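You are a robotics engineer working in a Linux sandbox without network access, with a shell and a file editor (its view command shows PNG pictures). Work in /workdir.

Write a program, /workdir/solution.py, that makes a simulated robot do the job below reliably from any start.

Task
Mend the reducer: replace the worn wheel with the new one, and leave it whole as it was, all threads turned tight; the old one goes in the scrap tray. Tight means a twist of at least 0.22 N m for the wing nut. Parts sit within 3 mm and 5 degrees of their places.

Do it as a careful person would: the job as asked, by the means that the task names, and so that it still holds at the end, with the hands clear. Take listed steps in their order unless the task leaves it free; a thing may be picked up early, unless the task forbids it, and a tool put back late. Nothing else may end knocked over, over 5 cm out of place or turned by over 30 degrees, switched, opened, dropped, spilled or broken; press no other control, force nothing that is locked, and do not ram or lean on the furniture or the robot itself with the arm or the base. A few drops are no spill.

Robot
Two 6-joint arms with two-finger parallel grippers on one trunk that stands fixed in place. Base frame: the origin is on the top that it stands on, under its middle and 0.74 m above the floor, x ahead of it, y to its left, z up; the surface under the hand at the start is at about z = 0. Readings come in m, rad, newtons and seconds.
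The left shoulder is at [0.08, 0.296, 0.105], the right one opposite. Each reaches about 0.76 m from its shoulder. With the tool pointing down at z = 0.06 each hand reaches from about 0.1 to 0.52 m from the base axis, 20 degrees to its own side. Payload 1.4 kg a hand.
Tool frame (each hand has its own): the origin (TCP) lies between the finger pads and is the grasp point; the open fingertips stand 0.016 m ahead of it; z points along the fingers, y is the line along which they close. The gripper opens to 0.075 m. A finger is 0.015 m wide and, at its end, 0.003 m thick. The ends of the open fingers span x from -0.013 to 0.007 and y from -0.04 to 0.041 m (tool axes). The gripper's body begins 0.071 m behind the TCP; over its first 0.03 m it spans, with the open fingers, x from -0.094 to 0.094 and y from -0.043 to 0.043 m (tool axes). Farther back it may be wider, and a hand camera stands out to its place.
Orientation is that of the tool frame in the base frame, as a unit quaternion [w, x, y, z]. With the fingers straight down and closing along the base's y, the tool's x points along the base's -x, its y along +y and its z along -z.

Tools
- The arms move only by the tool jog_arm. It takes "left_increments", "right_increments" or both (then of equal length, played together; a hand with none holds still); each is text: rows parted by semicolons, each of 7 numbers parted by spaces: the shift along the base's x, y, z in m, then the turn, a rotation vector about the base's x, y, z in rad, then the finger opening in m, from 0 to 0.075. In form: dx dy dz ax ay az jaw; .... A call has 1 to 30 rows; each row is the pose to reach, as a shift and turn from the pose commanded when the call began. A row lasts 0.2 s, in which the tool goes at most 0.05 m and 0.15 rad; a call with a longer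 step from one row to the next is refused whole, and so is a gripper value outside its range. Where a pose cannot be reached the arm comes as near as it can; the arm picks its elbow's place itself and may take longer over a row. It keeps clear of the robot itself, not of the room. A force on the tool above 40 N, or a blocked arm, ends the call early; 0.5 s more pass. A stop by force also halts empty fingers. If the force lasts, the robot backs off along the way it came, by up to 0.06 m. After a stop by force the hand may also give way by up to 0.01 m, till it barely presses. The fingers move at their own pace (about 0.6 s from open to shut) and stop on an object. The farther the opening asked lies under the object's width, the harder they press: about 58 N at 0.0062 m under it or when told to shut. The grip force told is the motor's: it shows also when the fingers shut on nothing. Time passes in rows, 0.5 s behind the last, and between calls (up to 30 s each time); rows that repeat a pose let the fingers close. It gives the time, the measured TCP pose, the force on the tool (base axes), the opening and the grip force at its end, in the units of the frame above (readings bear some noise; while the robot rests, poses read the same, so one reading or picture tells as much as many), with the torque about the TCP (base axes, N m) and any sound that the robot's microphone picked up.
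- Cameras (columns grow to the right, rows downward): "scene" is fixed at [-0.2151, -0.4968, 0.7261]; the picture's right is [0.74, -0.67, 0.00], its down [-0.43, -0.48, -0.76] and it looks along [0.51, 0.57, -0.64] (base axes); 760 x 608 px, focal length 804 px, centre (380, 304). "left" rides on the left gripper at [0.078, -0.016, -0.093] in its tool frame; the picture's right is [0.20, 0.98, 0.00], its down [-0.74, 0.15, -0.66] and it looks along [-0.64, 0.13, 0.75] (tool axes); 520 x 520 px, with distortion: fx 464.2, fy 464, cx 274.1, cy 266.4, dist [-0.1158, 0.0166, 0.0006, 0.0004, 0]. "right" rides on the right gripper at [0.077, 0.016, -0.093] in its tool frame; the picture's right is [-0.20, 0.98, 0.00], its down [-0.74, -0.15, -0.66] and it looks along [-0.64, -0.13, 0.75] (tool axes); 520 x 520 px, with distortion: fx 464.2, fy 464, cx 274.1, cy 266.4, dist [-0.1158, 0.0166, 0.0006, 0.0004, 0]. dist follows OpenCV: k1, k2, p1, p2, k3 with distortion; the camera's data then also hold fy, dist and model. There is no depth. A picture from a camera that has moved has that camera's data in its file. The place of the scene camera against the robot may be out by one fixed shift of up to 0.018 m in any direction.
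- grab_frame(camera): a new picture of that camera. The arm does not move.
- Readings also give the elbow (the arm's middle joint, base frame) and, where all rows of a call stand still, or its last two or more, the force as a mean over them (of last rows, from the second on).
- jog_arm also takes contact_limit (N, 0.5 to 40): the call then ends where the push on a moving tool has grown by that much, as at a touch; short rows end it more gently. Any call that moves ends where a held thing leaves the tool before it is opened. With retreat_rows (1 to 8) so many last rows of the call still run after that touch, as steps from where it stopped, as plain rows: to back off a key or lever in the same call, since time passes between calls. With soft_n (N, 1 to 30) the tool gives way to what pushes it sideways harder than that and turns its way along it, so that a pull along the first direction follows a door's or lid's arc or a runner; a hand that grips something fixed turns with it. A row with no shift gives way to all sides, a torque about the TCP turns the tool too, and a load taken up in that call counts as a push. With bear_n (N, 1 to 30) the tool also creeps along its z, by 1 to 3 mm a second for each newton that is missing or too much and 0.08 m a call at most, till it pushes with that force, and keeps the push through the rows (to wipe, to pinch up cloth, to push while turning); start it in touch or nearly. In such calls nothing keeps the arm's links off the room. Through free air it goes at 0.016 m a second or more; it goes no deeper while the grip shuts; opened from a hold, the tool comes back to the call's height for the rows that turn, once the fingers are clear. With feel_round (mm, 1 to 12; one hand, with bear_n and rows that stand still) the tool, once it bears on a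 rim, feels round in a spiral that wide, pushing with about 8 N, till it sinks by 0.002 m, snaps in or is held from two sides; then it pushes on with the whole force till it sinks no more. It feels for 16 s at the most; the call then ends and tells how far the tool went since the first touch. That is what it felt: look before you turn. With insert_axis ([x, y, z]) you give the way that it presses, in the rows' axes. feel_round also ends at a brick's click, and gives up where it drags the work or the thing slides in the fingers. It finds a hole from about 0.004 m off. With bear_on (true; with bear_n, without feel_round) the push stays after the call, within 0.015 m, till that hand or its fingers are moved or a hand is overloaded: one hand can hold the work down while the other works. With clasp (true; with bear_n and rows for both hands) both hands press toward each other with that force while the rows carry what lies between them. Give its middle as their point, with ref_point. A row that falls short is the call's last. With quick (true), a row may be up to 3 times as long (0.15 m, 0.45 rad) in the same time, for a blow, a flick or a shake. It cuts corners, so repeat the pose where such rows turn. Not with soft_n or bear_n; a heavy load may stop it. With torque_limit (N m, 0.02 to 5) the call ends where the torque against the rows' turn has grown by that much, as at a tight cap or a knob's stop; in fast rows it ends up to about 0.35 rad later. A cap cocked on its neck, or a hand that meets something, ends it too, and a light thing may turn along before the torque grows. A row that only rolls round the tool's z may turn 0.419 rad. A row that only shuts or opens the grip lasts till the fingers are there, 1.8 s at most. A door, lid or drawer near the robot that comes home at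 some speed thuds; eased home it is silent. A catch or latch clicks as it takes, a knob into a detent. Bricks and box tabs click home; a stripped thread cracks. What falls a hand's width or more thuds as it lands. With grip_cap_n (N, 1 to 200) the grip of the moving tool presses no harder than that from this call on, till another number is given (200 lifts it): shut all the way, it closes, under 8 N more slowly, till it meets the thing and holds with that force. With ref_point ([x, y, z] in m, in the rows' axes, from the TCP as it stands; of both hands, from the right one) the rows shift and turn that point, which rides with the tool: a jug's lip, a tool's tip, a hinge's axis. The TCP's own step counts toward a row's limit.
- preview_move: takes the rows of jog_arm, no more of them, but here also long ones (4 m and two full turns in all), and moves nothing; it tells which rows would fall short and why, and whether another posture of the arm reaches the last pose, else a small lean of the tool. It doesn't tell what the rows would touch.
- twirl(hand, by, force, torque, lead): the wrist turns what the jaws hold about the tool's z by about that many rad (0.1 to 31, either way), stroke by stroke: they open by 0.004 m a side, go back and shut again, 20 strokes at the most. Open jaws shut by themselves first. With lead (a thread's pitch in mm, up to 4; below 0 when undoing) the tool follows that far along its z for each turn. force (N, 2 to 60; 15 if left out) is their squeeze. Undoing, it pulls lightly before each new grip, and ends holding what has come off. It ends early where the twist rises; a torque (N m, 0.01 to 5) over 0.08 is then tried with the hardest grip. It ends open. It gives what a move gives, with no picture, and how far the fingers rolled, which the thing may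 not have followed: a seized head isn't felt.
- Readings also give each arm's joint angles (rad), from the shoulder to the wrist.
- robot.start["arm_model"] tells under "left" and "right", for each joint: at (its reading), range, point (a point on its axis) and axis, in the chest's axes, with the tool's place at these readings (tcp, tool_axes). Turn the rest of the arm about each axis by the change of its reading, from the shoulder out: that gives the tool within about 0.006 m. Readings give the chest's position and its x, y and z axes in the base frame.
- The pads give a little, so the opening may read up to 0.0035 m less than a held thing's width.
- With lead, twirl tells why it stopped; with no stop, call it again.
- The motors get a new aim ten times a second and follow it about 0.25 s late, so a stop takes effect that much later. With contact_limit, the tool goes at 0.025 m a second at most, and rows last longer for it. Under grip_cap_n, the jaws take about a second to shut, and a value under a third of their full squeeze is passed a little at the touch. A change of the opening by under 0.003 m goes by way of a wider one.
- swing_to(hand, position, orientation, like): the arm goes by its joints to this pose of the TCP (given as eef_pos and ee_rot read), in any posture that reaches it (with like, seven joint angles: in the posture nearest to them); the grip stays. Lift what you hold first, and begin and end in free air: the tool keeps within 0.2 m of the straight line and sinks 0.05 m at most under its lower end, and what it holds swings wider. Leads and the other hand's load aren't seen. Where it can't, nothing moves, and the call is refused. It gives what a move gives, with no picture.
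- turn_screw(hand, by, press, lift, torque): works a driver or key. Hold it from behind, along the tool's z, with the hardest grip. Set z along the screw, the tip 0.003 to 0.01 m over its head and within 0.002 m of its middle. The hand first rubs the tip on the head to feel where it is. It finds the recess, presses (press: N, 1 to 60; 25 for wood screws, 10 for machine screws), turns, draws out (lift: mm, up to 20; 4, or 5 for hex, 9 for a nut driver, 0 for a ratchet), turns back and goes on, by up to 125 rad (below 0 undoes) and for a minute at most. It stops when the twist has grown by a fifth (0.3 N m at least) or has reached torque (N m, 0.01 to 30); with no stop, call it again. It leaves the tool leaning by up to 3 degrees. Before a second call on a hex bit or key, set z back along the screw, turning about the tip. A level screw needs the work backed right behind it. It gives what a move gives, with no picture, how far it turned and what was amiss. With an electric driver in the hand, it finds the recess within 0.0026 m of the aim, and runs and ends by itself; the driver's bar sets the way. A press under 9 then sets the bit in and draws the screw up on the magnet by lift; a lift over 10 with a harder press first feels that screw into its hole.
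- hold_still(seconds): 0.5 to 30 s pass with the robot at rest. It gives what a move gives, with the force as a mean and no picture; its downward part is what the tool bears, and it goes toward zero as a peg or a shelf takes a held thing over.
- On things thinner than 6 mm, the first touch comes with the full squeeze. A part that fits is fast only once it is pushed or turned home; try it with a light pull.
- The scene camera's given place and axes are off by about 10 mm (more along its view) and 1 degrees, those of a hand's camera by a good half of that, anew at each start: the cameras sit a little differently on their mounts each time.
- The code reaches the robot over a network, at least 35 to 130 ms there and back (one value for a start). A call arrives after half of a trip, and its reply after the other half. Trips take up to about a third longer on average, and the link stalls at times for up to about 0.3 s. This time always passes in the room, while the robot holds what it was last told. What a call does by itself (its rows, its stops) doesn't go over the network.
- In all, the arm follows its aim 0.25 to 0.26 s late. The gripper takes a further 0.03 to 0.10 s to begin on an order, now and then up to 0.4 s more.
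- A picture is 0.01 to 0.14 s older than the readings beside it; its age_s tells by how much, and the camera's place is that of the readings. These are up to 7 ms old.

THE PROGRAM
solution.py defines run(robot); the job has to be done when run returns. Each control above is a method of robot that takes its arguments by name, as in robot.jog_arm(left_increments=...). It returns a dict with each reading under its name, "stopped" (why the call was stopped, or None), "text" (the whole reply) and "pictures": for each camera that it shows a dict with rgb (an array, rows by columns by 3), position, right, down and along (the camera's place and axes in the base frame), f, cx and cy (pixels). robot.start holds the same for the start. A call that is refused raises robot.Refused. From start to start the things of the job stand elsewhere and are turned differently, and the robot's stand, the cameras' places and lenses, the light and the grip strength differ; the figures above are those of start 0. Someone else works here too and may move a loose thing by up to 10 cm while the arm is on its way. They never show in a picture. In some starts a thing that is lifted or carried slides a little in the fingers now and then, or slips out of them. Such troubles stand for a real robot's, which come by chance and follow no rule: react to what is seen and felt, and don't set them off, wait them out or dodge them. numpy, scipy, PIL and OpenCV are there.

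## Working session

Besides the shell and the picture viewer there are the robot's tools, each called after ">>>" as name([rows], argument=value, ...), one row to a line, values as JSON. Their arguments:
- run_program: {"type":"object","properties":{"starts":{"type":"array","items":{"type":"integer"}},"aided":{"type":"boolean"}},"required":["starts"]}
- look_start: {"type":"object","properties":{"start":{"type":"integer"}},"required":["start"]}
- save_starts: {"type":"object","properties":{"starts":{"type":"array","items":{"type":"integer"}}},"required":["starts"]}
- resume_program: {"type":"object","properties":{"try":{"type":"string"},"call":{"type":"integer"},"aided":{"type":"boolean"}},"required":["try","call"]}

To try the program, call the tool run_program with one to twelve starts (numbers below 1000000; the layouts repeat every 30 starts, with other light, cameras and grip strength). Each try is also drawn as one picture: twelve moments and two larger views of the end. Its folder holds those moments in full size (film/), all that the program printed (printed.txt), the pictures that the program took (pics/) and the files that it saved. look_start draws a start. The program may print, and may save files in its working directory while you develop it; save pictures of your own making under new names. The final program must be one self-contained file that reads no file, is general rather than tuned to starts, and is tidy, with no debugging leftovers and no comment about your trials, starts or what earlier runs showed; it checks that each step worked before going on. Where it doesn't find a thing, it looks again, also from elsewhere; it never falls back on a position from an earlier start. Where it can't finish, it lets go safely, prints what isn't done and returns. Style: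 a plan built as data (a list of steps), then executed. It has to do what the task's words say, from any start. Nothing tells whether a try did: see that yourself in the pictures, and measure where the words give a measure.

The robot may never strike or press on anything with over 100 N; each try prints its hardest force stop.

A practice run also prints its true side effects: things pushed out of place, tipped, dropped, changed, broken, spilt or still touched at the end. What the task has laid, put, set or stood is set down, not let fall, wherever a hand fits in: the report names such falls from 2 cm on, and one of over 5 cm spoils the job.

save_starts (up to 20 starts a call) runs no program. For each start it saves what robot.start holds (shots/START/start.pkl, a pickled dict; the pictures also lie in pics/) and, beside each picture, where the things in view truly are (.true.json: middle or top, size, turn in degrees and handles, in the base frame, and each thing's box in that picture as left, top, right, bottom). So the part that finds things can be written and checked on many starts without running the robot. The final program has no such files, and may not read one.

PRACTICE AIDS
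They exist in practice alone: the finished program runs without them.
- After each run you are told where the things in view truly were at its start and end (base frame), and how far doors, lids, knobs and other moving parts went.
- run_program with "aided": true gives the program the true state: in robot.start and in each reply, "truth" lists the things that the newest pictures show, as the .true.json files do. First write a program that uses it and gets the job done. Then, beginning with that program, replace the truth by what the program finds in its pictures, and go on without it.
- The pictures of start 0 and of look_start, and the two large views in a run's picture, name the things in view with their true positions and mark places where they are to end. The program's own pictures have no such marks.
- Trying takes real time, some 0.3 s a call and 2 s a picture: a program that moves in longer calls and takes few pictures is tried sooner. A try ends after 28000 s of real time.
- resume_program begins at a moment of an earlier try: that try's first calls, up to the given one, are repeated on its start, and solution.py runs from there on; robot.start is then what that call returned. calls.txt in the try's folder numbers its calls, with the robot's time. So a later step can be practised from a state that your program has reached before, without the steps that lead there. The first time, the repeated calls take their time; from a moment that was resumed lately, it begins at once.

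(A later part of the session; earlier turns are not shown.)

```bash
        return [(other.shape, inv(shot.camera) @ other.at) for other in self.besides(*things)
                if other.carrier in self.arms or norm(other.at[:2, 3] - things[0].at[:2, 3]) < 170]

    def sight(self, shot, **options):
        """Bring the arm and the reducer into agreement by a picture; tells whether it was seen."""
        arm, reducer = self.arm, self.reducer
        others = self.in_front(shot, reducer, self.seated(self.cover) and self.cover) if arm.calibrated else ()
        seen = arm.sight(shot, reducer.shape, reducer.at, others, **options)
        if seen and arm is self.main:
            moved = arm.shed_slide() @ reducer.at
            reducer.put(upright(*moved[:2, 3], 0, yaw_of(moved)))
            shot.camera = arm.at @ arm.mount
        return seen

    def align(self, shot):
        if not (self.sight(shot) or self.sight(shot, slip=6, search=50)):
            raise Trouble("the reducer is not where it was")

    def calibrate(self):
        """Learn the errors of the arm in use from pictures of its fingers and of the reducer."""
        arm, seen = self.arm, 0
        for outward in (0.25, 0.8, -0.3):
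            self.withdraw(outward)
            if arm.find_mount():
                break
        else:
            raise Trouble(f"the {arm.side} camera does not show its fingers")
        arm.pivot = self.reducer.at
        for turn, above in [(0, 85), (1.5, 65), (0.7, 55), (-0.8, 60), (-1.5, 70)]:
            shot = self.view(self.reducer, turn if arm is self.main else turn / 3, above)
            if self.sight(shot, search=30 if seen else 100):
                seen, arm.calibrated = seen + 1, True
                if seen == 1 and arm is self.main:
                    self.orient(shot)
        if seen < 3:
            arm.errors, arm.doubt, arm.calibrated = np.zeros(18), np.diag(ERROR_SPREAD ** 2), False
            raise Trouble(f"the {arm.side} camera does not show the reducer")

    def orient(self, shot):
        """Of the four ways in which the square reducer may stand, take the one that explains most."""
        whole = closed_shape()
        for nut in self.nuts:
            whole.add(nut.shape, nut.seat)
        ways = [turned(self.reducer.at, k * np.pi / 2) for k in range(4)]
        fits = [refined(shot, whole, T, (), [0.5] * 6, reaches=(3, 2)) for T in ways]
        self.reducer.put(ways[np.argmax([(fit.score - 0.3) * fit.count for fit in fits])])

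    def match(self, shot, thing, guesses, spread, reach):
        """The best fit of a thing in a picture, from guessed poses that may be `reach` pixels off."""
        others = self.in_front(shot, thing, thing is self.cover and self.seated(thing) and self.reducer)
        if not self.arm.calibrated:
            guesses = [raised(T, z) for T in guesses for z in range(-24, 25, 12)]
            others, spread = (), (10, 10, 12, 5, 5, 6)
        return max((refined(shot, thing.shape, T, others, spread, reaches=(8, 6, 4, 3, 2, 2)[thing.radius < 40:])
                    for T in likely_poses(shot, thing.shape, guesses, others, reach)), key=lambda fit: fit.score)

    def places_for(self, thing, tried=()):
        """The places on the table at which a thing is worth looking for."""
        places = self.table.places[::2, ::2].reshape(-1, 3)
        places = places[(places[:, 0] > 10) & (np.min([norm(places[:, :2] - arm.foot) for arm in self.arms], 0) < 480)]
        for other in self.besides(thing, self.tray, self.held):
            if other.carrier is not thing:
                places = places[norm(places[:, :2] - other.at[:2, 3]) > other.radius]
        for place in tried:
            places = places[norm(places - place) > 100]
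        return places

    def recognise(self, shot, thing):
        """Find a thing that stands on the table or in the tray, anywhere in a picture."""
        anchors = [thing.at]
        if thing.colour:
            place, score = spot(shot, thing, self.places_for(thing))
            if score > 0.2:
                anchors.append(upright(*place, yaw_of(thing.at)))
        fit = self.match(shot, thing, [turned(T, turn) for T in anchors for turn in thing.turns()],
                         (4, 4, 2.5, 0.4, 0.4, 5), 70)
        if fit.score < SEEN:
            thing.put(anchors[-1])
            return False
        if thing is self.reducer:
            thing.put(upright(*apply(fit.at, 55 * UP)[:2], 0, yaw_of(fit.at)))
        else:
            thing.put(turned(level(fit.at), keyway_turn(shot, fit.at) if thing is self.new else 0), thing.carrier)
        return True

    def follow(self, shot, thing):
        """Measure anew a thing that stands about where it is thought to; tells whether it does."""
        fit = self.match(shot, thing, [thing.at], (3, 3, 1.5, 0.3, 0.3, 3), 20)
        if fit.score > SEEN:
            thing.put(level(fit.at), thing.carrier)
        return fit.score > SEEN

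    def on_peg(self, shot, part):
        """Measure how high a part sits on its shaft or stud, and how it is turned; tells whether it does."""
        base = self.reducer.at @ upright(*part.seat[:2, 3], 0, yaw_of(inv(self.reducer.at) @ part.at))
        guesses = [turned(raised(base, z), turn)
                   for z in np.arange(part.seat[2, 3], min(part.rest + 22, part.peg), 2) for turn in part.turns()]
        fit = self.match(shot, part, guesses, (0.3, 0.3, 2, 0.3, 0.3, 5), 0)
        if fit.score > SEEN:
            self.put(part, upright(*base[:2, 3], fit.at[2, 3], yaw_of(fit.at)), self.reducer)
        return fit.score > SEEN

    def see(self, thing):
        """Look at the place of a thing, from other sides too if need be; tells whether it is there."""
        for turn in (0, 0.6, -0.6, 0.2):
            before = thing.at
            shot = self.view(thing, turn, max(60, 1.3 * thing.radius))
            if self.recognise(shot, thing) and norm(thing.at[:2, 3] - before[:2, 3]) < 40:
                return True
        return False

    def sweep(self):
        """Pictures of the table all round the arm in use."""
        for outward in (1.1, 0.6, 0.1, -0.4, -0.9, -1.35):
            self.withdraw(outward)
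            yield self.snap()

    def clues(self, thing):
        """Places at which to look for a thing: its last, what the scene camera shows, what the hands' do."""
        tried = []
        if thing.local is not None:
            yield thing.at[:3, 3]
        scene = Shot(self.robot.grab_frame(camera="scene")["pictures"]["scene"])
        scene.camera = pose(self.scene_error) @ scene.camera
        for _ in range(2 if thing.colour else 0):
            place, score = spot(scene, thing, self.places_for(thing, tried))
            if score > 0.12:
                tried.append(place)
                yield place
        for arm in sorted(self.arms, key=lambda arm: arm is not self.arm) if thing.colour else ():
            self.use(arm)
            place, score = max((spot(shot, thing, self.places_for(thing)) for shot in self.sweep()), key=lambda s: s[1])
            if score > 0.15:
                yield place

    def find(self, thing):
        """Find a thing on the table, with the arm that suits its place."""
        last = thing.at
        for place in self.clues(thing):
            thing.put(upright(*place, 0 if last is None else yaw_of(last)))
            self.use(self.arms_for(thing.at)[0])
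            if self.see(thing):
                return
        thing.put(last)
        raise Trouble(f"the {thing.name} is not to be seen")

    def find_reducer(self):
        self.main = None
        self.find(self.reducer)
        for part in self.parts:
            if part is not self.new:
                part.put(self.reducer.at @ part.seat, self.reducer)
        self.main = self.arms_for(self.reducer.at)[0]
        self.use(self.main)
        place, score = spot(Shot(self.robot.start["pictures"]["scene"]), self.reducer, self.places_for(self.reducer))
        if score > 0.4 and norm(self.reducer.at[:3, 3] - place) < 80:
            self.scene_error = self.reducer.at[:3, 3] - place

    def map_table(self):
        self.use(self.main)
        for shot in self.sweep():
            self.sight(shot, search=20)


E
cat > src/h_job.py <<'E'
# ---------------------------------------------------------------- handling the parts

ROCKING = DEG * np.array([1.2, -1.2, 2.5, -2.5, 4.5, -4.5])
TIGHT = 0.55            # N m as read, of which the wrist's own friction makes about 0.1
WINDUP = 0.72           # N m per radian, once a nut bears on the cover

Leg = namedtuple("Leg", "cost grip goal carrier")


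class Fitter(Bench):
    """Takes, carries, fits and screws the parts."""

    # choosing grips and ways

    def strain(self, arm, part, T, carrier):
        """For each of YAWS, how awkward it is for an arm to hold a part that stands at T."""
        strain, postures = np.full(len(YAWS), np.inf), {}
        mounted = carrier is self.reducer
        if mounted and arm is not self.main:
            return strain
        heights = self.table.heights(self.besides(part), 6)
        for k, yaw in enumerate(YAWS):
            grip = part.grip_pose(T, yaw)
            q, points = arm.joints_for(grip), apply(grip, hand_points(part.opening + 8))
            if q is None or abs(q[5]) > arm.chain.range[5, 1] - 0.15:
                continue
            if arm.joints_for(raised(grip, part.peg + 3 - T[2, 3] if mounted else 32)) is None:
                continue
            if mounted or self.clearance(points, heights) > T[2, 3] - 4:
                strain[k], postures[k] = q[5] ** 2, q
        order = sorted(postures, key=lambda k: postures[k][5])
        if order and arm is self.arm:
            order = order[len(order) // 2:] + order[len(order) // 2::-1]
            above = arm.joints_for(arm.leaning(hand_pose(*T[:2, 3], 130, YAWS[order[0]])))
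            approach = [] if above is None else [(arm.q + above) / 2, above]
            for row in arm.barred(approach + [postures[k] for k in order], part.opening + 8):
                if row >= len(approach):
                    strain[order[row - len(approach)]] = np.inf
        return strain + 2 * (np.isinf(np.roll(strain, 1)) | np.isinf(np.roll(strain, -1)))

    def easiest(self, part, start, goals, carrier, before, after):
        """The easiest leg from a pose to one of the goals, given the strains at both ends."""
        def along(strain, T):
            return strain[np.round((yaw_of(T) + part.grips) / YAWS[1]).astype(int) % len(YAWS)]
        costs = np.array([along(before, start) + along(after, goal) for goal in goals])
        goal, grip = np.unravel_index(np.argmin(costs), costs.shape)
        return Leg(costs[goal, grip], part.grips[grip], goals[goal], carrier)

    def free_places(self, part, arms):
        return self.table.free_places(part.radius, self.besides(part), arms, self.reducer.at[:2, 3])

    def next_leg(self, part, goals, carrier):
        """How the arm in use brings a part to one of the goals, or else to a place on the table
        from which it can be brought there.  Without goals, any free place will do."""
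        arm = self.arm
        here = self.strain(arm, part, part.at, part.carrier)
        ends = {other: self.strain(other, part, goals[0], carrier) for other in self.arms} if goals else {arm: None}
        if goals and (leg := self.easiest(part, part.at, goals, carrier, here, ends[arm])).cost < np.inf:
            return leg
        for other in sorted(ends, key=lambda other: other is not arm):
            if np.isinf(here).all() or goals and np.isinf(ends[other]).all():
                continue
            for place in self.free_places(part, {arm, other}):
                down, up = (self.strain(one, part, place, None) if goals or one is arm else None for one in (arm, other))
                legs = [self.easiest(part, part.at, [turned(place, yaw)], None, here, down) for yaw in YAWS]
                costs = [leg.cost + (self.easiest(part, leg.goal, goals, carrier, up, ends[other]).cost if goals else 0)
                         for leg in legs]
                if min(costs) < np.inf:
                    return legs[np.argmin(costs)]
        return None

    # taking

    def inspect(self, part):
        """Look at a part in the reducer."""
        self.use(self.main)
        for turn in (0, 0.7, -0.7):
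            shot = self.view(part, turn, part.peg + 28 - part.at[2, 3] - part.height)
            self.align(shot)
            if self.on_peg(shot, part):
                return
        raise Trouble(f"the {part.name} is not to be seen in the reducer")

    def grasp(self, part, grip):
        """Shut the fingers on a part, with the hand at yaw `grip` against it."""
        def target(above):
            return raised(part.grip_pose(part.at, yaw_of(part.at) + grip), above)
        arm, mounted = self.arm, part.carrier is self.reducer
        self.travel(target(max(part.peg - part.at[2, 3] - 10, 25) if mounted else 25),
                    part.opening + (0 if mounted else 8), within=2)
        for above in (12, 0):
            shot = self.snap()
            if mounted:
                self.align(shot)
            elif not self.follow(shot, part):
                raise Trouble(f"the {part.name} is not where it was")
            arm.go(target(above), pace=8, within=1.2 if above else 0.7)
        arm.go(part.width - 6.5, free=False)
        if abs(arm.width - part.width) > 2.5:
            raise Trouble(f"the fingers missed the {part.name}")

    def check_hold(self, shot):
        """Measure how the held part sits in the fingers."""
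        arm, part = self.arm, self.held
        axes = arm.at[:3, :3]
        snug = refined(shot, part.shape, part.at, (), (0.7, 0.7, 0.7, 0.5, 0.7, 1.5), axes)
        loose = refined(shot, part.shape, part.at, (), (4, 1, 4, 0.5, 8, 3), axes, (16, 12, 8, 6, 4, 3, 2, 2))
        fit = loose if loose.score > snug.score + 0.06 else snug
        if fit.score < 0.4 or abs(arm.width - part.width) > 2.5:
            raise Trouble(f"the {part.name} has slipped")
        part.put(fit.at, arm)

    def carrying(self, T):
        """The tool's pose that brings the held part to T."""
        return T @ inv(self.held.local)

    def feed(self, T, slack, floor=-np.inf):
        """Slide the held part along its peg to T, rocking it if it catches.
        Tells whether it came within `slack` of there, or of the height `floor` that stops it."""
        def arrived():
            return abs(self.held.at[2, 3] - max(T[2, 3], floor)) < slack
        self.arm.go(self.carrying(T), pace=4, free=False)
        for start, end in zip(np.r_[0, ROCKING], ROCKING):
            if arrived():
                break
            turns = np.linspace(start, end, int(abs(end - start) / (0.5 * DEG)) + 2)[1:]
            self.arm.go(*[self.carrying(turned(T, turn)) for turn in turns], free=False)
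        return arrived()

    def draw_off(self):
        """Lift the held part straight off its peg."""
        part = self.held
        base = upright(*(self.reducer.at @ part.seat)[:2, 3], 0, yaw_of(part.at))
        first = min(part.at[2, 3] + 7, part.peg + 3)
        for z in np.linspace(first, part.peg + 3, int((part.peg + 3 - first) / 12) + 2):
            if not self.feed(raised(base, z), 4.5):
                raise Trouble(f"the {part.name} does not come off")

    def take(self, part, grip):
        arm, mounted = self.arm, part.carrier is self.reducer
        self.grasp(part, grip)
        gripped = inv(self.reducer.at) @ arm.at
        self.put(part, part.at, arm)
        part.local[1, 3], arm.weight = 0, part.weight
        if mounted:
            self.draw_off()
        else:
            arm.go(raised(arm.at, 12), pace=5, free=False)
        shot = self.snap()
        self.check_hold(shot)
        if mounted and part is self.worn:
            keyway = yaw_of(gripped @ part.local) + keyway_turn(shot, part.at)
            self.new.seat = upright(*part.seat[:3, 3], keyway)

    # putting

    def let_go(self, carrier):
        """Ease the pressure, open the fingers and lift them clear of the part."""
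        arm, part = self.arm, self.held
        self.put(part, level(part.at), carrier)
        arm.weight = 0
        arm.go(arm.at, part.opening, free=False)
        arm.go(arm.leaning(raised(arm.at, 28)), pace=8)

    def set_down(self, goal, carrier):
        """Stand the held part on the table or in the tray."""
        arm, part = self.arm, self.held
        if carrier:
            if not self.see(carrier):
                raise Trouble(f"the {carrier.name} is not where it was")
            goal = pose(carrier.at[:3, 3] + 4 * UP, goal[:3, :3])
        self.travel(self.carrying(raised(goal, 12)), within=2.5)
        self.check_hold(self.snap())
        for depth in (3, 6, 9, 12):
            arm.go(self.carrying(raised(goal, -depth)), pace=4, free=False)
            if part.at[2, 3] > goal[2, 3] - depth + 2.3:
                break
        if abs(part.at[2, 3] - goal[2, 3]) > 8:
            raise Trouble(f"the {part.name} finds no footing")
        self.let_go(carrier)
        if not self.follow(self.snap(), part) and not self.see(part):
            raise Trouble(f"the {part.name} does not stand where it was put")

    def slide_on(self, goal):
        """Thread the held part on its peg and lower it as far as it goes."""
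        def target(z, shift=(0, 0)):
            return self.reducer.at @ upright(*part.seat[:2, 3] + shift, z, yaw)
        arm, part, yaw = self.arm, self.held, yaw_of(inv(self.reducer.at) @ goal)
        self.travel(self.carrying(target(part.peg + 10)))
        for shift in ((0, 0), (0.9, 0.5), (-0.9, 0.5), (0, -1)):
            for within in (1.0, 0.5):
                shot = self.snap()
                self.check_hold(shot)
                self.align(shot)
                arm.go(self.carrying(target(part.peg + 3, shift)), within=within)
            heights = np.linspace(part.peg - 5, part.rest - 3, int((part.peg - part.rest - 2) / 7) + 2)
            if (all(self.feed(target(z), 3.2) for z in heights[:-1])
                    and self.feed(target(heights[-1]), 1.5, part.rest)):
                self.let_go(self.reducer)
                shot = self.snap()
                self.align(shot)
                if not self.on_peg(shot, part):
                    self.inspect(part)
                return
            self.draw_off()
        raise Trouble(f"the {part.name} does not go on")

    def move(self, part, goals=(), carrier=None):
        """Make one leg of a part's way to one of the goals."""
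        if part.carrier is self.reducer:
            self.inspect(part)
        else:
            self.find(part)
        leg = self.next_leg(part, goals, carrier)
        other = next(arm for arm in self.arms if arm is not self.arm)
        if not leg and other.distance(part.at) < REACH + 30 and part.carrier is not self.reducer:
            self.use(other)
            leg = self.see(part) and self.next_leg(part, goals, carrier)
        if not leg:
            raise Trouble(f"no arm can move the {part.name}")
        self.take(part, leg.grip)
        if leg.carrier is self.reducer:
            self.slide_on(leg.goal)
        else:
            self.set_down(leg.goal, leg.carrier)

    # screwing

    def grip_nut(self, nut):
        """Grip a nut on its stud.  `stroke` becomes the hand's least yaw, `wrist` its yaw now."""
        self.inspect(nut)
        strain = self.strain(self.main, nut, self.reducer.at @ nut.seat, self.reducer)
        totals = sum(np.roll(strain, -k) for k in range(len(YAWS) // 2 + 1))
        if np.isinf(totals).all():
            raise Trouble(f"the hand has no room to turn the {nut.name}")
        self.stroke = YAWS[np.argmin(totals)]
        self.wrist = self.stroke + (yaw_of(nut.at) - self.stroke) % np.pi
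        self.grasp(nut, self.wrist - yaw_of(nut.at))

    def spin(self, nut, angle, press=0.0):
        """Turn a gripped nut counterclockwise by `angle`, with a new grip after each half turn."""
        def arc(turn, rise=0.0, sink=0.0):
            shares = np.linspace(0, 1, int(abs(turn) / 0.4) + 2)[1:]
            poses = [nut.grip_pose(raised(nut.at, s * rise - sink), self.wrist + s * turn) for s in shares]
            self.wrist += turn
            return poses

        def room():
            return np.clip(angle, self.stroke - self.wrist, self.stroke + np.pi - self.wrist)
        while abs(angle) > 0.02:
            regrip = [nut.opening, *arc(-np.sign(angle) * np.pi), nut.width - 6.5] if abs(room()) < 0.01 else []
            turn = room()
            rise = np.clip(nut.local[2, 3] + PITCH * turn / (2 * np.pi), nut.seat[2, 3], nut.rest) - nut.local[2, 3]
            self.arm.go(*regrip, *arc(turn, rise, press), quick=True, free=False)
            nut.put(turned(raised(nut.at, rise), turn), self.reducer)
            angle -= turn
            if abs(self.arm.width - nut.width) > 3:
                raise Trouble(f"the fingers lost the {nut.name}")

    # the steps

    def lay_aside(self, part):
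        if part.carrier is self.reducer:
            self.move(part)
        else:
            self.find(part)

    def unscrew(self, nut):
        if nut.carrier is self.reducer:
            self.grip_nut(nut)
            turns = (nut.rest - nut.local[2, 3]) / PITCH + 0.6
            for _ in range(2):
                self.spin(nut, np.pi * turns)
                self.align(self.snap())
            self.arm.go(nut.opening, raised(self.arm.at, 25), pace=8)
        self.lay_aside(nut)

    def scrap(self, part):
        for _ in range(3):
            self.move(part, [turned(raised(self.tray.at, 4), yaw) for yaw in YAWS], self.tray)
            if part.carrier is self.tray and np.all(np.abs(part.local[:2, 3]) < (28, 43)):
                return
        raise Trouble(f"the {part.name} is not in the tray")

    def fit(self, part):
        for _ in range(4):
            turns = YAWS if part in self.nuts else [0]
            self.move(part, [turned(self.reducer.at @ part.seat, turn) for turn in turns], self.reducer)
            if self.seated(part):
                return
        raise Trouble(f"the {part.name} is not in its seat")

    def screw_tight(self, nut):
        """Run a nut down till it is nearly home, then turn on by small steps till it is tight."""
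        self.grip_nut(nut)
        for _ in range(6):
            turns = (nut.local[2, 3] - nut.seat[2, 3]) / PITCH - 0.9
            if turns < 0.4:
                break
            self.spin(nut, -2 * np.pi * min(turns, 2), 1.5 * (nut.local[2, 3] > nut.rest - 1))
            counted, shot = nut.local, self.snap()
            self.align(shot)
            if not self.on_peg(shot, nut) or nut.local[2, 3] < counted[2, 3] + 1:
                nut.local = counted
        else:
            raise Trouble(f"the {nut.name} does not take the thread")
        most = 0
        for _ in range(40):
            self.spin(nut, -np.clip((TIGHT - most) / WINDUP, 0.08, 0.5))
            most = max(most, self.arm.twist)
            if most >= TIGHT:
                break
        self.arm.go(self.arm.at, nut.opening, raised(self.arm.at, 25), pace=8, free=False)
        self.inspect(nut)
        if most < TIGHT or nut.local[2, 3] > nut.seat[2, 3] + 1.5:
            raise Trouble(f"the {nut.name} is not tight")

    def recover(self):
        """After a mishap: put down or let go what is held, and get the hand clear."""
        raise NotImplementedError


E
cat > src/i_run.py <<'E'
# ---------------------------------------------------------------- the job

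def make_plan(fitter):
    """The steps: what each is called, what does it, and to what."""
    first, second = fitter.nuts
    return [
        ("find the reducer", fitter.find_reducer),
        ("map the table", fitter.map_table),
        ("find the new wheel", fitter.find, fitter.new),
        ("find the scrap tray", fitter.find, fitter.tray),
        ("take off the first wing nut", fitter.unscrew, first),
        ("take off the second wing nut", fitter.unscrew, second),
        ("take off the cover", fitter.lay_aside, fitter.cover),
        ("take off the spacer", fitter.lay_aside, fitter.spacer),
        ("put the worn wheel in the scrap tray", fitter.scrap, fitter.worn),
        ("fit the new wheel", fitter.fit, fitter.new),
        ("fit the spacer", fitter.fit, fitter.spacer),
        ("fit the cover", fitter.fit, fitter.cover),
        ("put on the first wing nut", fitter.fit, first),
        ("tighten the first wing nut", fitter.screw_tight, first),
        ("put on the second wing nut", fitter.fit, second),
        ("tighten the second wing nut", fitter.screw_tight, second),
        ("take the hand away", fitter.withdraw),
    ]


E
python3 - <<'E'
p='/workdir/src/a_geometry.py'; s=open(p).read()
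s=s.replace("import re\n","import re\nfrom collections import namedtuple\n")
open(p,'w').write(s)
p='/workdir/src/b_vision.py'; s=open(p).read()
s=s.replace('''        self.camera = self.told = pose(1000 * np.array(picture["position"]),
                                       Rotation.from_matrix(axes).as_matrix())''','''        self.camera = pose(1000 * np.array(picture["position"]), Rotation.from_matrix(axes).as_matrix())''')
open(p,'w').write(s)
p='/workdir/src/f_things.py'; s=open(p).read()
s=s.replace("        self.local = seat\n","")
open(p,'w').write(s)
E
python3 --version
cat > dev/harness.py <<'E'
import pickle, os, time, traceback
np.set_printoptions(precision=1,suppress=True,linewidth=200)
class Rec:
    def __init__(s,robot,n=0): s.r=robot; s.start=robot.start; s.Refused=robot.Refused; s.n=n; s.truth=robot.start.get('truth'); s.t=0; s.last=robot.start
    def __getattr__(s,name):
        if name.startswith('__'): raise AttributeError(name)
        def f(**kw):
            try: r=getattr(s.r,name)(**kw)
            finally: s.n+=1
            if 'truth' in r and name=='grab_frame': s.truth=r['truth']
            if 't' in r: s.t=r['t']; s.last=r
            x=[l for l in r['text'].split('\n') if not l.startswith(('t:','left_','right_','chest','taken','every row')) and 'joints allow' not in l and not l.startswith('stops so far')]
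            if x or r['stopped']: log(f'! {name}:',' / '.join(x)[:300])
            return r
        return f
REC=[None]; K=[0]; FITS=[]; DEPTH=[0]; T0=time.time(); LOG=[None]; JOB=[None]; MOVES=[]
def log(*a):
    if LOG[0] is None: LOG[0]=open('log.txt','a')
    print('[%d %.0fs]'%(REC[0].n,REC[0].t)+' '*DEPTH[0],*a,file=LOG[0],flush=True)
def ps(T): return 'None' if T is None else '%s y%.1f l%.1f'%(T[:3,3],yaw_of(T)/DEG,min(lean_of(T),np.pi-lean_of(T))/DEG)
_fit=Fit.__init__
def fit_init(s,sights,*a,**k): _fit(s,sights,*a,**k); s._s=sights; FITS.append(s); del FITS[:-12]
Fit.__init__=fit_init
def draw(fit,name):
    shot,shape,T,others=fit._s(fit.x)[-1]
    rows,px,nm=traced(shot,shape,T,others)
    if not hasattr(shot,'marks'): shot.marks=[]
    if len(px): shot.marks.append((name,px,*nearest_edges(shot,px,nm,2)))
TN={'first wing nut':'wing nut','second wing nut':'wing nut','cover':'side cover','spacer':'steel spacer','reducer':'keyed shaft'}
def tru(th):
    ts=[t for t in REC[0].truth or [] if t['name']==TN.get(th.name,th.name) and 'centre' in t]
    if not ts or th.at is None: return ''
    t=min(ts,key=lambda t:norm(np.array(t['centre'])*1000-th.at[:3,3]))
    return ' TRUE [%.0f %.0f %.0f] y%s l%s'%(t['centre'][0]*1000,t['centre'][1]*1000,t['foot_top_z'][0]*1000,t['yaw'],t['tilt'])
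def watch(cls,name,fits=False,before=False):
    if not hasattr(cls,name): return
    f=getattr(cls,name)
    def g(s,*a,**k):
        th=next((x for x in a if isinstance(x,Thing)),None)
        if name in('check_hold','feed','let_go','set_down','slide_on','draw_off'): th=s.held
        if name in('sight','orient'): th=s.reducer
        if before: log(name,th.name if th else '',*[ps(x) for x in a if isinstance(x,np.ndarray) and x.shape==(4,4)],*['%.2f'%x for x in a if np.isscalar(x)],'...')
        if fits: FITS.clear()
        DEPTH[0]+=1; n0=REC[0].n
        try: r=f(s,*a,**k)
        finally: DEPTH[0]-=1
        o=[name,'' if r is None or isinstance(r,(Shot,Fit)) else r if not isinstance(r,Leg) else 'cost %.1f grip %.0f goal %s %s'%(r.cost,r.grip/DEG,ps(r.goal),r.carrier and r.carrier.name)]
        if fits and FITS:
            b=max(FITS,key=lambda f:f.score); draw(b,name); o.append('sc '+'/'.join('%.2f'%f.score for f in FITS[:6])+' n%d'%b.count)
            if name=='find_mount': o.append(b.x[:3])
        if name=='feed': o.append('to %.1f calls %d'%(a[0][2,3],REC[0].n-n0))
        if name=='spin': o.append('by %.2f M %.2f w %.1f'%(a[1],s.arm.twist,s.arm.width))
        if name in('grasp','travel'): o.append('%s hand %s w %.1f calls %d'%(s.arm.side,ps(s.arm.at),s.arm.width,REC[0].n-n0))
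        if name=='check_hold': o.append('local %s rot %s'%(th.local[:3,3],th.local[:2,2]/DEG))
        if name=='calibrate': e=s.arm.errors; o.append('%s err %s %s %s'%(s.arm.side,e[:6]/DEG,e[6:9],e[9:12]/DEG))
        if th is not None: o.append('%s %s%s'%(th.name,ps(th.at),tru(th) if fits else ''))
        log(*o); return r
    setattr(cls,name,g)
for n in('sight','orient','recognise','follow','on_peg'): watch(Bench,n,True)
watch(Arm,'find_mount',True); watch(Fitter,'check_hold',True)
for n in('calibrate','find'): watch(Bench,n,before=True)
watch(Bench,'travel')
for n in('take','set_down','slide_on','recover'): watch(Fitter,n,before=True)
for n in('next_leg','grasp','feed','spin','let_go'): watch(Fitter,n)
_drive=Arm.drive
def drive(s,path,**k):
    q0=s.q
    try: _drive(s,path,**k)
    finally: MOVES.append(dict(n=REC[0].n,side=s.side,q0=q0,path=path[-3:],q=s.q,aim=s.chain.solve(s.aim,s.q),weight=s.weight,droop=s.droop.copy(),free=s.free,F=REC[0].last.get(s.side+'_force')))
Arm.drive=drive
_snap=Arm.snap
def snap(s,*a,**k):
    shot=_snap(s,*a,**k); shot.n=REC[0].n; shot.mount=s.mount; shot.truth=REC[0].truth; shot.q=s.q; shot.side=s.side; shot.width=s.width
    shot.things={t.name:t.at for t in JOB[0].things}; SHOTS.append(shot); flush(3); return shot
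Arm.snap=snap; SHOTS=[]
_init=Shot.__init__
def init(s,p): _init(s,p); s.picture=p
Shot.__init__=init
def flush(keep=0):
    while len(SHOTS)>keep:
        s=SHOTS.pop(0); d={k:v for k,v in s.__dict__.items() if k not in('rgb','responses','clear','picture')}
        d['picture']={**s.picture,'rgb':cv2.imencode('.jpg',np.asarray(s.picture['rgb']),[cv2.IMWRITE_JPEG_QUALITY,95])[1]}; d['clear']=cv2.imencode('.png',s.clear)[1]
        with open('shots.pkl','ab') as f: pickle.dump(d,f)
class P(pickle.Pickler):
    def persistent_id(s,o): return 'robot' if isinstance(o,Rec) else ('cls',o.__name__) if isinstance(o,type) and globals().get(o.__name__) is o and o.__module__==__name__ else None
class U(pickle.Unpickler):
    def persistent_load(s,i): return REC[0] if i=='robot' else globals()[i[1]]
def save(job,k):
    import gzip
    with gzip.open(f'ck_{REC[0].n}.pkl','wb') as f: P(f).dump((job,k))
def load(run,n):
    import gzip
    REC[0].n=n; return U(gzip.open(f'/workdir/runs/{run}/ck_{n}.pkl','rb')).load()
RESUME=None; UNTIL=99
def main(robot):
    job,k0=load(*RESUME) if RESUME else (Fitter(robot),0); JOB[0]=job
    for k,(name,action,*args) in list(enumerate(make_plan(job)))[k0:UNTIL]:
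        save(job,k); log('=====',k,name); print('%d %s: call %d, %.0f s (real %.0f)'%(k,name,robot.n,robot.t,time.time()-T0))
        if 'attempt' in globals():
            if not attempt(job,name,action,*args): print('GAVE UP'); break
        else: action(*args)
    print('end: call %d, %.0f s (real %.0f)'%(robot.n,robot.t,time.time()-T0))
def run(robot):
    REC[0]=Rec(robot)
    try: main(REC[0])
    except Exception: print(traceback.format_exc()[-900:]); log(traceback.format_exc())
    finally: flush(); pickle.dump(MOVES,open('moves.pkl','wb'))
E
cat > mk.sh <<'E'
#!/bin/bash
cd /workdir; (cat src/*.py dev/harness.py; for a in "$@"; do echo "$a"; done) > solution.py; python3 -m pyflakes solution.py 2>/dev/null | head; python3 -c "import ast;ast.parse(open('solution.py').read())"
E
./mk.sh "UNTIL=4"; df -h /workdir | tail -1; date
```

```text
Python 3.13.15
/dev/vda        252G  2.0G   80G   3% /
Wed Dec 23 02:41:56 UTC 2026
```

>>> run_program(starts=[15], aided=true)

```text
start 15: the program ran to its end; ended at 74 s after 58 calls; force stops 0; side effects: none; picture: runs/021_start15/film.png
truly, at the start (base frame, m): keyed shaft middle [0.22, 0.15, 0.047], turned -180.0 degrees; new wheel middle [0.344, 0.152, 0.016], turned 9.0 degrees; side cover middle [0.22, 0.15, 0.061], turned -90.0 degrees; wing nut middle [0.18, 0.19, 0.069], turned -90.0 degrees; wing nut middle [0.26, 0.11, 0.069], turned -90.0 degrees; scrap tray top [0.174, -0.099, 0.004], turned 100.0 degrees; leaflet middle [0.539, 0.143, 0.133], turned -88.0 degrees; reducer housing middle [0.227, 0.14, 0.036], turned -90.0 degrees; scrap tray middle [0.174, -0.099, 0.018], turned 100.0 degrees
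truly, at the end (base frame, m): keyed shaft middle [0.22, 0.15, 0.047], turned -180.0 degrees; new wheel middle [0.344, 0.152, 0.016], turned 9.0 degrees; side cover middle [0.22, 0.15, 0.061], turned -90.0 degrees; wing nut middle [0.18, 0.19, 0.069], turned -90.0 degrees; wing nut middle [0.26, 0.11, 0.069], turned -90.0 degrees; scrap tray top [0.174, -0.099, 0.004], turned 100.0 degrees; scrap tray middle [0.174, -0.099, 0.018], turned 100.0 degrees; reducer housing middle [0.227, 0.14, 0.036], turned -90.0 degrees; leaflet middle [0.539, 0.143, 0.133], turned -88.0 degrees
0 find the reducer: call 0, 0 s (real 1)
1 map the table: call 22, 28 s (real 47)
2 find the new wheel: call 34, 43 s (real 71)
3 find the scrap tray: call 37, 48 s (real 78)
end: call 58, 73 s (real 119)
```

```bash
cd /workdir; cat runs/021_start15/log.txt; ls runs/021_start15 runs/021_start15/pics | head -30; du -sh runs/021_start15
```

```text
[0 0s] ===== 0 find the reducer
[0 0s] find reducer ...
[2 4s]  travel  left hand [207.6 189.8 139.9] y-36.3 l0.2 w 74.9 calls 1
[3 4s]  recognise True sc 0.50/0.89/0.50 n202 reducer [217.5 132.1   0. ] y-1.7 l0.0 TRUE [220 150 4] y-180.0 l0
[4 7s]  travel  left hand [180.5 140.1 139.5] y-12.4 l0.5 w 74.9 calls 1
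[5 7s]  recognise True sc 0.90/0.90/0.90 n281 reducer [217.6 131.1   0. ] y-1.6 l0.0 TRUE [220 150 4] y-180.0 l0
[5 7s] find  reducer [217.6 131.1   0. ] y-1.6 l0.0
[5 7s] calibrate  ...
[6 11s]  travel  left hand [227.7 340.9 147.1] y13.8 l0.7 w 74.9 calls 1
[12 14s]  find_mount True sc 0.96/0.96/0.96 n344 [ 4.1  2.8 -0.8]
[13 17s]  travel  left hand [193.1 156.9 142.9] y-46.8 l1.2 w 74.9 calls 1
[14 17s]  sight True sc 0.87/0.87/0.86 n234 reducer [214.6 150.2   0. ] y-1.6 l0.0 TRUE [220 150 4] y-180.0 l0
[14 17s]  orient  sc 0.63/0.49/0.63/0.49 n464 reducer [214.6 150.2   0. ] y-1.6 l0.0 TRUE [220 150 4] y-180.0 l0
[15 20s]  travel  left hand [194.4 133.7 123.3] y41.8 l0.1 w 74.9 calls 1
[16 20s]  sight True sc 0.93/0.93/0.93 n220 reducer [215.6 148.    0. ] y-0.2 l0.0 TRUE [220 150 4] y-180.0 l0
[17 22s]  travel  left hand [196.  150.4 112.9] y-3.9 l0.1 w 74.9 calls 1
[18 22s]  sight True sc 0.91/0.91/0.91 n270 reducer [213.9 149.1   0. ] y0.2 l0.0 TRUE [220 150 4] y-180.0 l0
[19 26s]  travel  left hand [215.6 173.2 117.6] y-90.2 l0.1 w 74.9 calls 1
[20 26s]  sight True sc 0.91/0.91/0.91 n213 reducer [211.3 149.2   0. ] y0.3 l0.0 TRUE [220 150 4] y-180.0 l0
[21 28s]  travel  left hand [230.1 172.7 129.8] y-131.2 l0.3 w 74.9 calls 1
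[22 28s]  sight True sc 0.87/0.87/0.87 n222 reducer [212.1 148.4   0. ] y-0.1 l0.0 TRUE [220 150 4] y-180.0 l0
[22 28s] calibrate  left err [0.2 0.6 0.  2.1 2.1 1.6] [ 0.   0.  -1.1] [ 0.6 -0.2  0. ]
[22 28s] ===== 1 map the table
[23 32s] travel  left hand [135.6 457.4 146.2] y63.0 l0.8 w 74.9 calls 1
[24 32s] sight False sc 0.00/0.00/0.00 n0 reducer [212.1 148.4   0. ] y-0.1 l0.0 TRUE [220 150 4] y-180.0 l0
[25 35s] travel  left hand [202.5 395.6 143.6] y35.0 l0.5 w 74.9 calls 1
[26 35s] sight False sc 0.00/0.00/0.00 n0 reducer [212.1 148.4   0. ] y-0.1 l0.0 TRUE [220 150 4] y-180.0 l0
[27 37s] travel  left hand [234.8 316.4 144.4] y5.9 l0.5 w 74.9 calls 1
[28 37s] sight False sc 0.67/0.44/0.44 n13 reducer [212.1 148.4   0. ] y-0.1 l0.0 TRUE [220 150 4] y-180.0 l0
[29 39s] travel  left hand [221.  231.2 147.4] y-23.0 l0.1 w 74.9 calls 1
[30 39s] sight True sc 0.91/0.91/0.91 n165 reducer [208.6 149.9   0. ] y0.2 l0.0 TRUE [220 150 4] y-180.0 l0
[31 41s] travel  left hand [169.6 161.5 148.5] y-51.9 l0.4 w 74.9 calls 1
[32 41s] sight True sc 0.88/0.88/0.87 n281 reducer [207.5 150.    0. ] y0.4 l0.0 TRUE [220 150 4] y-180.0 l0
[33 43s] travel  left hand [ 95.8 128.4 144.7] y-77.6 l0.3 w 74.9 calls 1
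[34 43s] sight True sc 0.94/0.94/0.94 n164 reducer [206.6 150.7   0. ] y0.5 l0.0 TRUE [220 150 4] y-180.0 l0
[34 43s] ===== 2 find the new wheel
[34 43s] find new wheel ...
[36 48s]  travel  left hand [316.7 157.3  75.5] y-30.0 l0.5 w 74.9 calls 1
[37 48s]  recognise True sc 0.84/0.84/0.84 n217 new wheel [331.1 152.9   0.8] y9.4 l0.0 TRUE [344 152 0] y9.0 l0
[37 48s] find  new wheel [331.1 152.9   0.8] y9.4 l0.0
[37 48s] ===== 3 find the scrap tray
[37 48s] find scrap tray ...
[39 52s]  travel  left hand [227.8 344.8 143.1] y14.5 l0.5 w 74.9 calls 1
[39 52s]  calibrate  ...
[40 55s]   travel  right hand [ 229.2 -343.2  146.6] y-14.0 l0.7 w 74.9 calls 1
[46 58s]   find_mount True sc 0.95/0.95/0.95 n336 [ 0.6 -4.7 -3.4]
[47 63s]   travel  right hand [160.4   3.1 143.3] y71.2 l0.7 w 74.9 calls 1
[48 63s]   sight True sc 0.87/0.87/0.88 n234 reducer [206.6 150.7   0. ] y0.5 l0.0 TRUE [220 150 4] y-180.0 l0
[49 65s]   travel  right hand [175.   24.8 122.4] y84.1 l0.2 w 74.9 calls 1
[50 65s]   sight True sc 0.86/0.87/0.87 n220 reducer [206.6 150.7   0. ] y0.5 l0.0 TRUE [220 150 4] y-180.0 l0
[51 67s]   travel  right hand [170.5  30.  114.2] y77.6 l0.3 w 74.9 calls 1
[52 67s]   sight True sc 0.89/0.89/0.89 n217 reducer [206.6 150.7   0. ] y0.5 l0.0 TRUE [220 150 4] y-180.0 l0
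[53 69s]   travel  right hand [162.5  29.3 114.9] y65.9 l0.4 w 74.9 calls 1
[54 69s]   sight True sc 0.87/0.87/0.87 n223 reducer [206.6 150.7   0. ] y0.5 l0.0 TRUE [220 150 4] y-180.0 l0
[55 70s]   travel  right hand [156.4  31.3 126.6] y59.9 l0.5 w 74.9 calls 1
[56 70s]   sight True sc 0.89/0.89/0.88 n232 reducer [206.6 150.7   0. ] y0.5 l0.0 TRUE [220 150 4] y-180.0 l0
[56 70s]  calibrate  right err [-0.   0.4  0.6  2.   0.6  1.2] [-5.7 -2.8 -1.8] [-0.1  0.3 -0.2]
[57 73s]  travel  right hand [ 133.3 -159.2  148.5] y62.6 l0.3 w 74.9 calls 1
[58 73s]  recognise True sc 0.85/0.78/0.77 n254 scrap tray [ 159.4 -102.2    1.5] y-78.7 l0.0 TRUE [174 -99 0] y100.0 l0
[58 73s] find  scrap tray [ 159.4 -102.2    1.5] y-78.7 l0.0
runs/021_start15:
calls.txt
ck_0.pkl
ck_22.pkl
ck_34.pkl
ck_37.pkl
film
film.png
log.txt
moves.pkl
pics
printed.txt
shots.pkl
solution.py

runs/021_start15/pics:
000_left.json
000_left.png
000_right.json
000_right.png
000_scene.json
000_scene.png
001_scene.json
001_scene.png
003_left.json
003_left.png
006_left.json
006_left.png
009_left.json
009_left.png
19M	runs/021_start15
```

```bash
cd /workdir && for r in 006 007 008 009 010; do grep -m2 -E '^\[ *-?[0-9]+\.[0-9]* +-?[0-9]' runs/${r}_start15/printed.txt; done; sed -n 1,60p dev/kin2.py
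```

```text
[-0.04  0.34  0.83  2.36  1.81  1.59] [13.31 -1.56 -0.6 ] [ 0.33 -1.08 -0.1  -0.17 -0.04  0.01 -0.05 -0.01  0.04]
[180.21 190.76 103.82] yaw 0.3 w 55.0 sq 0 F [-0.3  0.2 -0.9] M [ 0.03 -0.01 -0.07] t 23
exec(open('dev/lib.py').read())
A=pickle.load(open('dev/cams.pkl','rb')); Ms=pickle.load(open('dev/mounts.pkl','rb'))
for name in sorted({a['name'] for a in A}):
    s,h=name; S=pickle.load(open(f'shots/{s}/start.pkl','rb')); ch=Chain(S,h); D=[a for a in A if a['name']==name and a['tag']=='roll']
    Q=np.array([ch.solve(pose(rpose(a['r'],h)[:3,3],(a['told']@inv(Ms[h]))[:3,:3]),np.array(a['r'][h+'_joint angles'])[JOINTS]) for a in D])
    for sr in (1e-5,.02):
        def res(x,raw=False):
            out=[]
            for a,q in zip(D,Q):
                cam=nudged(np.eye(4),x[:6])@ch.forward(q)[0]@nudged(np.eye(4),x[6:12])@a['M']
                Hc=a['H']@pose([0,0,62]); e=gap(a['cam']@inv(cam)@Hc,Hc)
                out.append(e if raw else e/[.2,.2,.2,.002,.002,.002])
            return np.array(out) if raw else np.r_[np.ravel(out),x[8]*10,x[11]*1e3,x[9:11]/sr]
        f=least_squares(res,np.zeros(12),x_scale='jac'); x=f.x; E=res(x,True)
        print(name,'rms',E.std(0)*[1,1,1,57,57,57],'mount',x[6:8],x[9:11]/DEG)
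# workspace with the tool down
S=pickle.load(open('shots/0/start.pkl','rb')); ch=Chain(S,'left')
for tilt in (-4,0,4,20,45):
  print('tilt',tilt,end=': ')
  for r in range(80,700,40):
    zs=[]
    for z in range(10,300,5):
        q=ch.solve(pose([60+r,300,z],rot([0,-tilt*DEG,0])@DOWN),[0,0.3,1.5,1.2,1.57,0])
        if q is not None and (q>ch.range[:,0]+.012).all() and (q<ch.range[:,1]-.012).all(): zs.append(z)
    if zs: print(r,(zs[0],zs[-1]),end=' ')
  print()
```

```bash
cd /workdir && ./mk.sh
```

```text
(no output)
```

>>> run_program(starts=[15,22,4], aided=true)

```text
start 15: the program ran to its end; ended at 468 s after 327 calls; force stops 0; side effects: wg cover is still touched; picture: runs/022_start15/film.png
truly, at the start (base frame, m): keyed shaft middle [0.22, 0.15, 0.047], turned -180.0 degrees; new wheel middle [0.344, 0.152, 0.016], turned 9.0 degrees; side cover middle [0.22, 0.15, 0.061], turned -90.0 degrees; wing nut middle [0.18, 0.19, 0.069], turned -90.0 degrees; wing nut middle [0.26, 0.11, 0.069], turned -90.0 degrees; scrap tray top [0.174, -0.099, 0.004], turned 100.0 degrees; leaflet middle [0.539, 0.143, 0.133], turned -88.0 degrees; reducer housing middle [0.227, 0.14, 0.036], turned -90.0 degrees; scrap tray middle [0.174, -0.099, 0.018], turned 100.0 degrees
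truly, at the end (base frame, m): new wheel middle [0.22, 0.15, 0.034], turned -180.0 degrees; steel spacer middle [0.22, 0.15, 0.056], turned -90.0 degrees; side cover middle [0.224, 0.149, 0.115], turned -90.0 degrees; wing nut middle [0.141, 0.036, 0.011], turned 109.0 degrees; wing nut middle [0.287, 0.271, 0.011], turned -180.0 degrees; worn wheel middle [0.173, -0.099, 0.02], turned 150.0 degrees; reducer housing middle [0.227, 0.141, 0.036], turned -90.0 degrees; scrap tray middle [0.174, -0.099, 0.018], turned 100.0 degrees; leaflet middle [0.539, 0.143, 0.133], turned -88.0 degrees
0 find the reducer: call 0, 0 s (real 1)
1 map the table: call 22, 28 s (real 47)
2 find the new wheel: call 34, 44 s (real 72)
3 find the scrap tray: call 37, 48 s (real 79)
4 take off the first wing nut: call 58, 74 s (real 117)
5 take off the second wing nut: call 109, 182 s (real 342)
6 take off the cover: call 157, 280 s (real 536)
7 take off the spacer: call 181, 308 s (real 584)
8 put the worn wheel in the scrap tray: call 203, 332 s (real 632)
9 fit the new wheel: call 233, 367 s (real 697)
10 fit the spacer: call 274, 414 s (real 778)
11 fit the cover: call 309, 449 s (real 857)
Traceback (most recent call last):
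  File "solution.py", line 1606, in run
    try: main(REC[0])
         ~~~~^^^^^^^^
  File "solution.py", line 1602, in main
    else: action(*args)
          ~~~~~~^^^^^^^
  File "solution.py", line 1441, in fit
    self.move(part, [turned(self.reducer.at @ part.seat, turn) for turn in turns], self.reducer)
    ~~~~~~~~~^^^^^^^^^^^^^^^^^^^^^^^^^^^^^^^^^^^^^^^^^^^^^^^^^^^^^^^^^^^^^^^^^^^^^^^^^^^^^^^^^^^
  File "solution.py", line 1376, in move
    self.slide_on(leg.goal)
    ~~~~~~~~~~~~~^^^^^^^^^^
  File "solution.py", line 1546, in g
    try: r=f(s,*a,**k)
           ~^^^^^^^^^^
  File "solution.py", line 1347, in slide_on
    self.align(shot)
    ~~~~~~~~~~^^^^^^
  File "solution.py", line 1006, in align
    raise Trouble("the reducer is not where it was")
<run_path>.Trouble: the reducer is not where it was

start 22: the program ran to its end; ended at 389 s after 267 calls; force stops 0; side effects: none; picture: runs/022_start22/film.png
truly, at the start (base frame, m): keyed shaft middle [0.22, 0.05, 0.047], turned -180.0 degrees; new wheel middle [0.277, -0.136, 0.016], turned 131.0 degrees; side cover middle [0.22, 0.05, 0.061], turned -90.0 degrees; wing nut middle [0.18, 0.09, 0.069], turned -90.0 degrees; wing nut middle [0.26, 0.01, 0.069], turned -90.0 degrees; scrap tray top [0.235, -0.31, 0.004], turned -59.0 degrees; leaflet middle [0.496, 0.15, 0.133], turned -84.0 degrees; scrap tray middle [0.235, -0.31, 0.018], turned -59.0 degrees; reducer housing middle [0.227, 0.04, 0.036], turned -90.0 degrees
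truly, at the end (base frame, m): new wheel middle [0.277, -0.136, 0.016], turned 131.0 degrees; side cover middle [0.284, 0.277, 0.013], turned -60.0 degrees; wing nut middle [0.092, 0.078, 0.011], turned 120.0 degrees; worn wheel middle [0.115, -0.043, 0.016], turned 160.0 degrees; scrap tray top [0.235, -0.31, 0.004], turned -59.0 degrees; reducer housing middle [0.227, 0.041, 0.036], turned -90.0 degrees; scrap tray middle [0.235, -0.31, 0.018], turned -59.0 degrees; leaflet middle [0.496, 0.15, 0.133], turned -84.0 degrees
0 find the reducer: call 0, 0 s (real 1)
1 map the table: call 20, 25 s (real 41)
2 find the new wheel: call 32, 42 s (real 68)
3 find the scrap tray: call 53, 66 s (real 104)
4 take off the first wing nut: call 56, 69 s (real 111)
5 take off the second wing nut: call 108, 178 s (real 338)
6 take off the cover: call 157, 280 s (real 546)
7 take off the spacer: call 180, 304 s (real 590)
8 put the worn wheel in the scrap tray: call 204, 329 s (real 634)
Traceback (most recent call last):
  File "solution.py", line 1606, in run
    try: main(REC[0])
         ~~~~^^^^^^^^
  File "solution.py", line 1602, in main
    else: action(*args)
          ~~~~~~^^^^^^^
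  File "solution.py", line 1436, in scrap
    raise Trouble(f"the {part.name} is not in the tray")
<run_path>.Trouble: the worn wheel is not in the tray

start 4: the program ran to its end; ended at 324 s after 207 calls; force stops 0; side effects: wg worn is still touched; picture: runs/022_start4/film.png
truly, at the start (base frame, m): keyed shaft middle [0.22, -0.15, 0.047], turned -180.0 degrees; new wheel middle [0.051, -0.132, 0.016], turned -146.0 degrees; side cover middle [0.22, -0.15, 0.061], turned -90.0 degrees; wing nut middle [0.18, -0.11, 0.069], turned -90.0 degrees; wing nut middle [0.26, -0.19, 0.069], turned -90.0 degrees; leaflet middle [0.462, -0.235, 0.133], turned -89.0 degrees; reducer housing middle [0.227, -0.16, 0.036], turned -90.0 degrees; scrap tray middle [0.114, -0.508, 0.018], turned -87.0 degrees
truly, at the end (base frame, m): keyed shaft middle [0.22, -0.15, 0.047], turned -180.0 degrees; new wheel middle [0.051, -0.132, 0.016], turned -146.0 degrees; steel spacer middle [0.302, -0.354, 0.006], turned -141.0 degrees; side cover middle [0.265, 0.006, 0.013], turned -81.0 degrees; wing nut middle [0.162, -0.029, 0.011], turned 69.0 degrees; wing nut middle [0.24, -0.298, 0.011], turned -1.0 degrees; worn wheel middle [0.22, -0.15, 0.101], turned 180.0 degrees; reducer housing middle [0.227, -0.16, 0.036], turned -90.0 degrees; leaflet middle [0.462, -0.235, 0.133], turned -89.0 degrees; scrap tray middle [0.114, -0.508, 0.018], turned -87.0 degrees
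0 find the reducer: call 0, 0 s (real 1)
1 map the table: call 20, 22 s (real 39)
2 find the new wheel: call 32, 38 s (real 64)
3 find the scrap tray: call 35, 40 s (real 70)
4 take off the first wing nut: call 40, 48 s (real 81)
5 take off the second wing nut: call 89, 148 s (real 293)
6 take off the cover: call 141, 254 s (real 498)
7 take off the spacer: call 164, 279 s (real 544)
8 put the worn wheel in the scrap tray: call 187, 303 s (real 587)
st):
  File "solution.py", line 1606, in run
    try: main(REC[0])
         ~~~~^^^^^^^^
  File "solution.py", line 1602, in main
    else: action(*args)
          ~~~~~~^^^^^^^
  File "solution.py", line 1433, in scrap
    self.move(part, [turned(raised(self.tray.at, 4), yaw) for yaw in YAWS], self.tray)
    ~~~~~~~~~^^^^^^^^^^^^^^^^^^^^^^^^^^^^^^^^^^^^^^^^^^^^^^^^^^^^^^^^^^^^^^^^^^^^^^^^^
  File "solution.py", line 1374, in move
    self.take(part, leg.grip)
    ~~~~~~~~~^^^^^^^^^^^^^^^^
  File "solution.py", line 1546, in g
    try: r=f(s,*a,**k)
           ~^^^^^^^^^^
  File "solution.py", line 1303, in take
    self.check_hold(shot)
    ~~~~~~~~~~~~~~~^^^^^^
  File "solution.py", line 1546, in g
    try: r=f(s,*a,**k)
           ~^^^^^^^^^^
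  File "solution.py", line 1263, in check_hold
    raise Trouble(f"the {part.name} has slipped")
<run_path>.Trouble: the worn wheel has slipped
```

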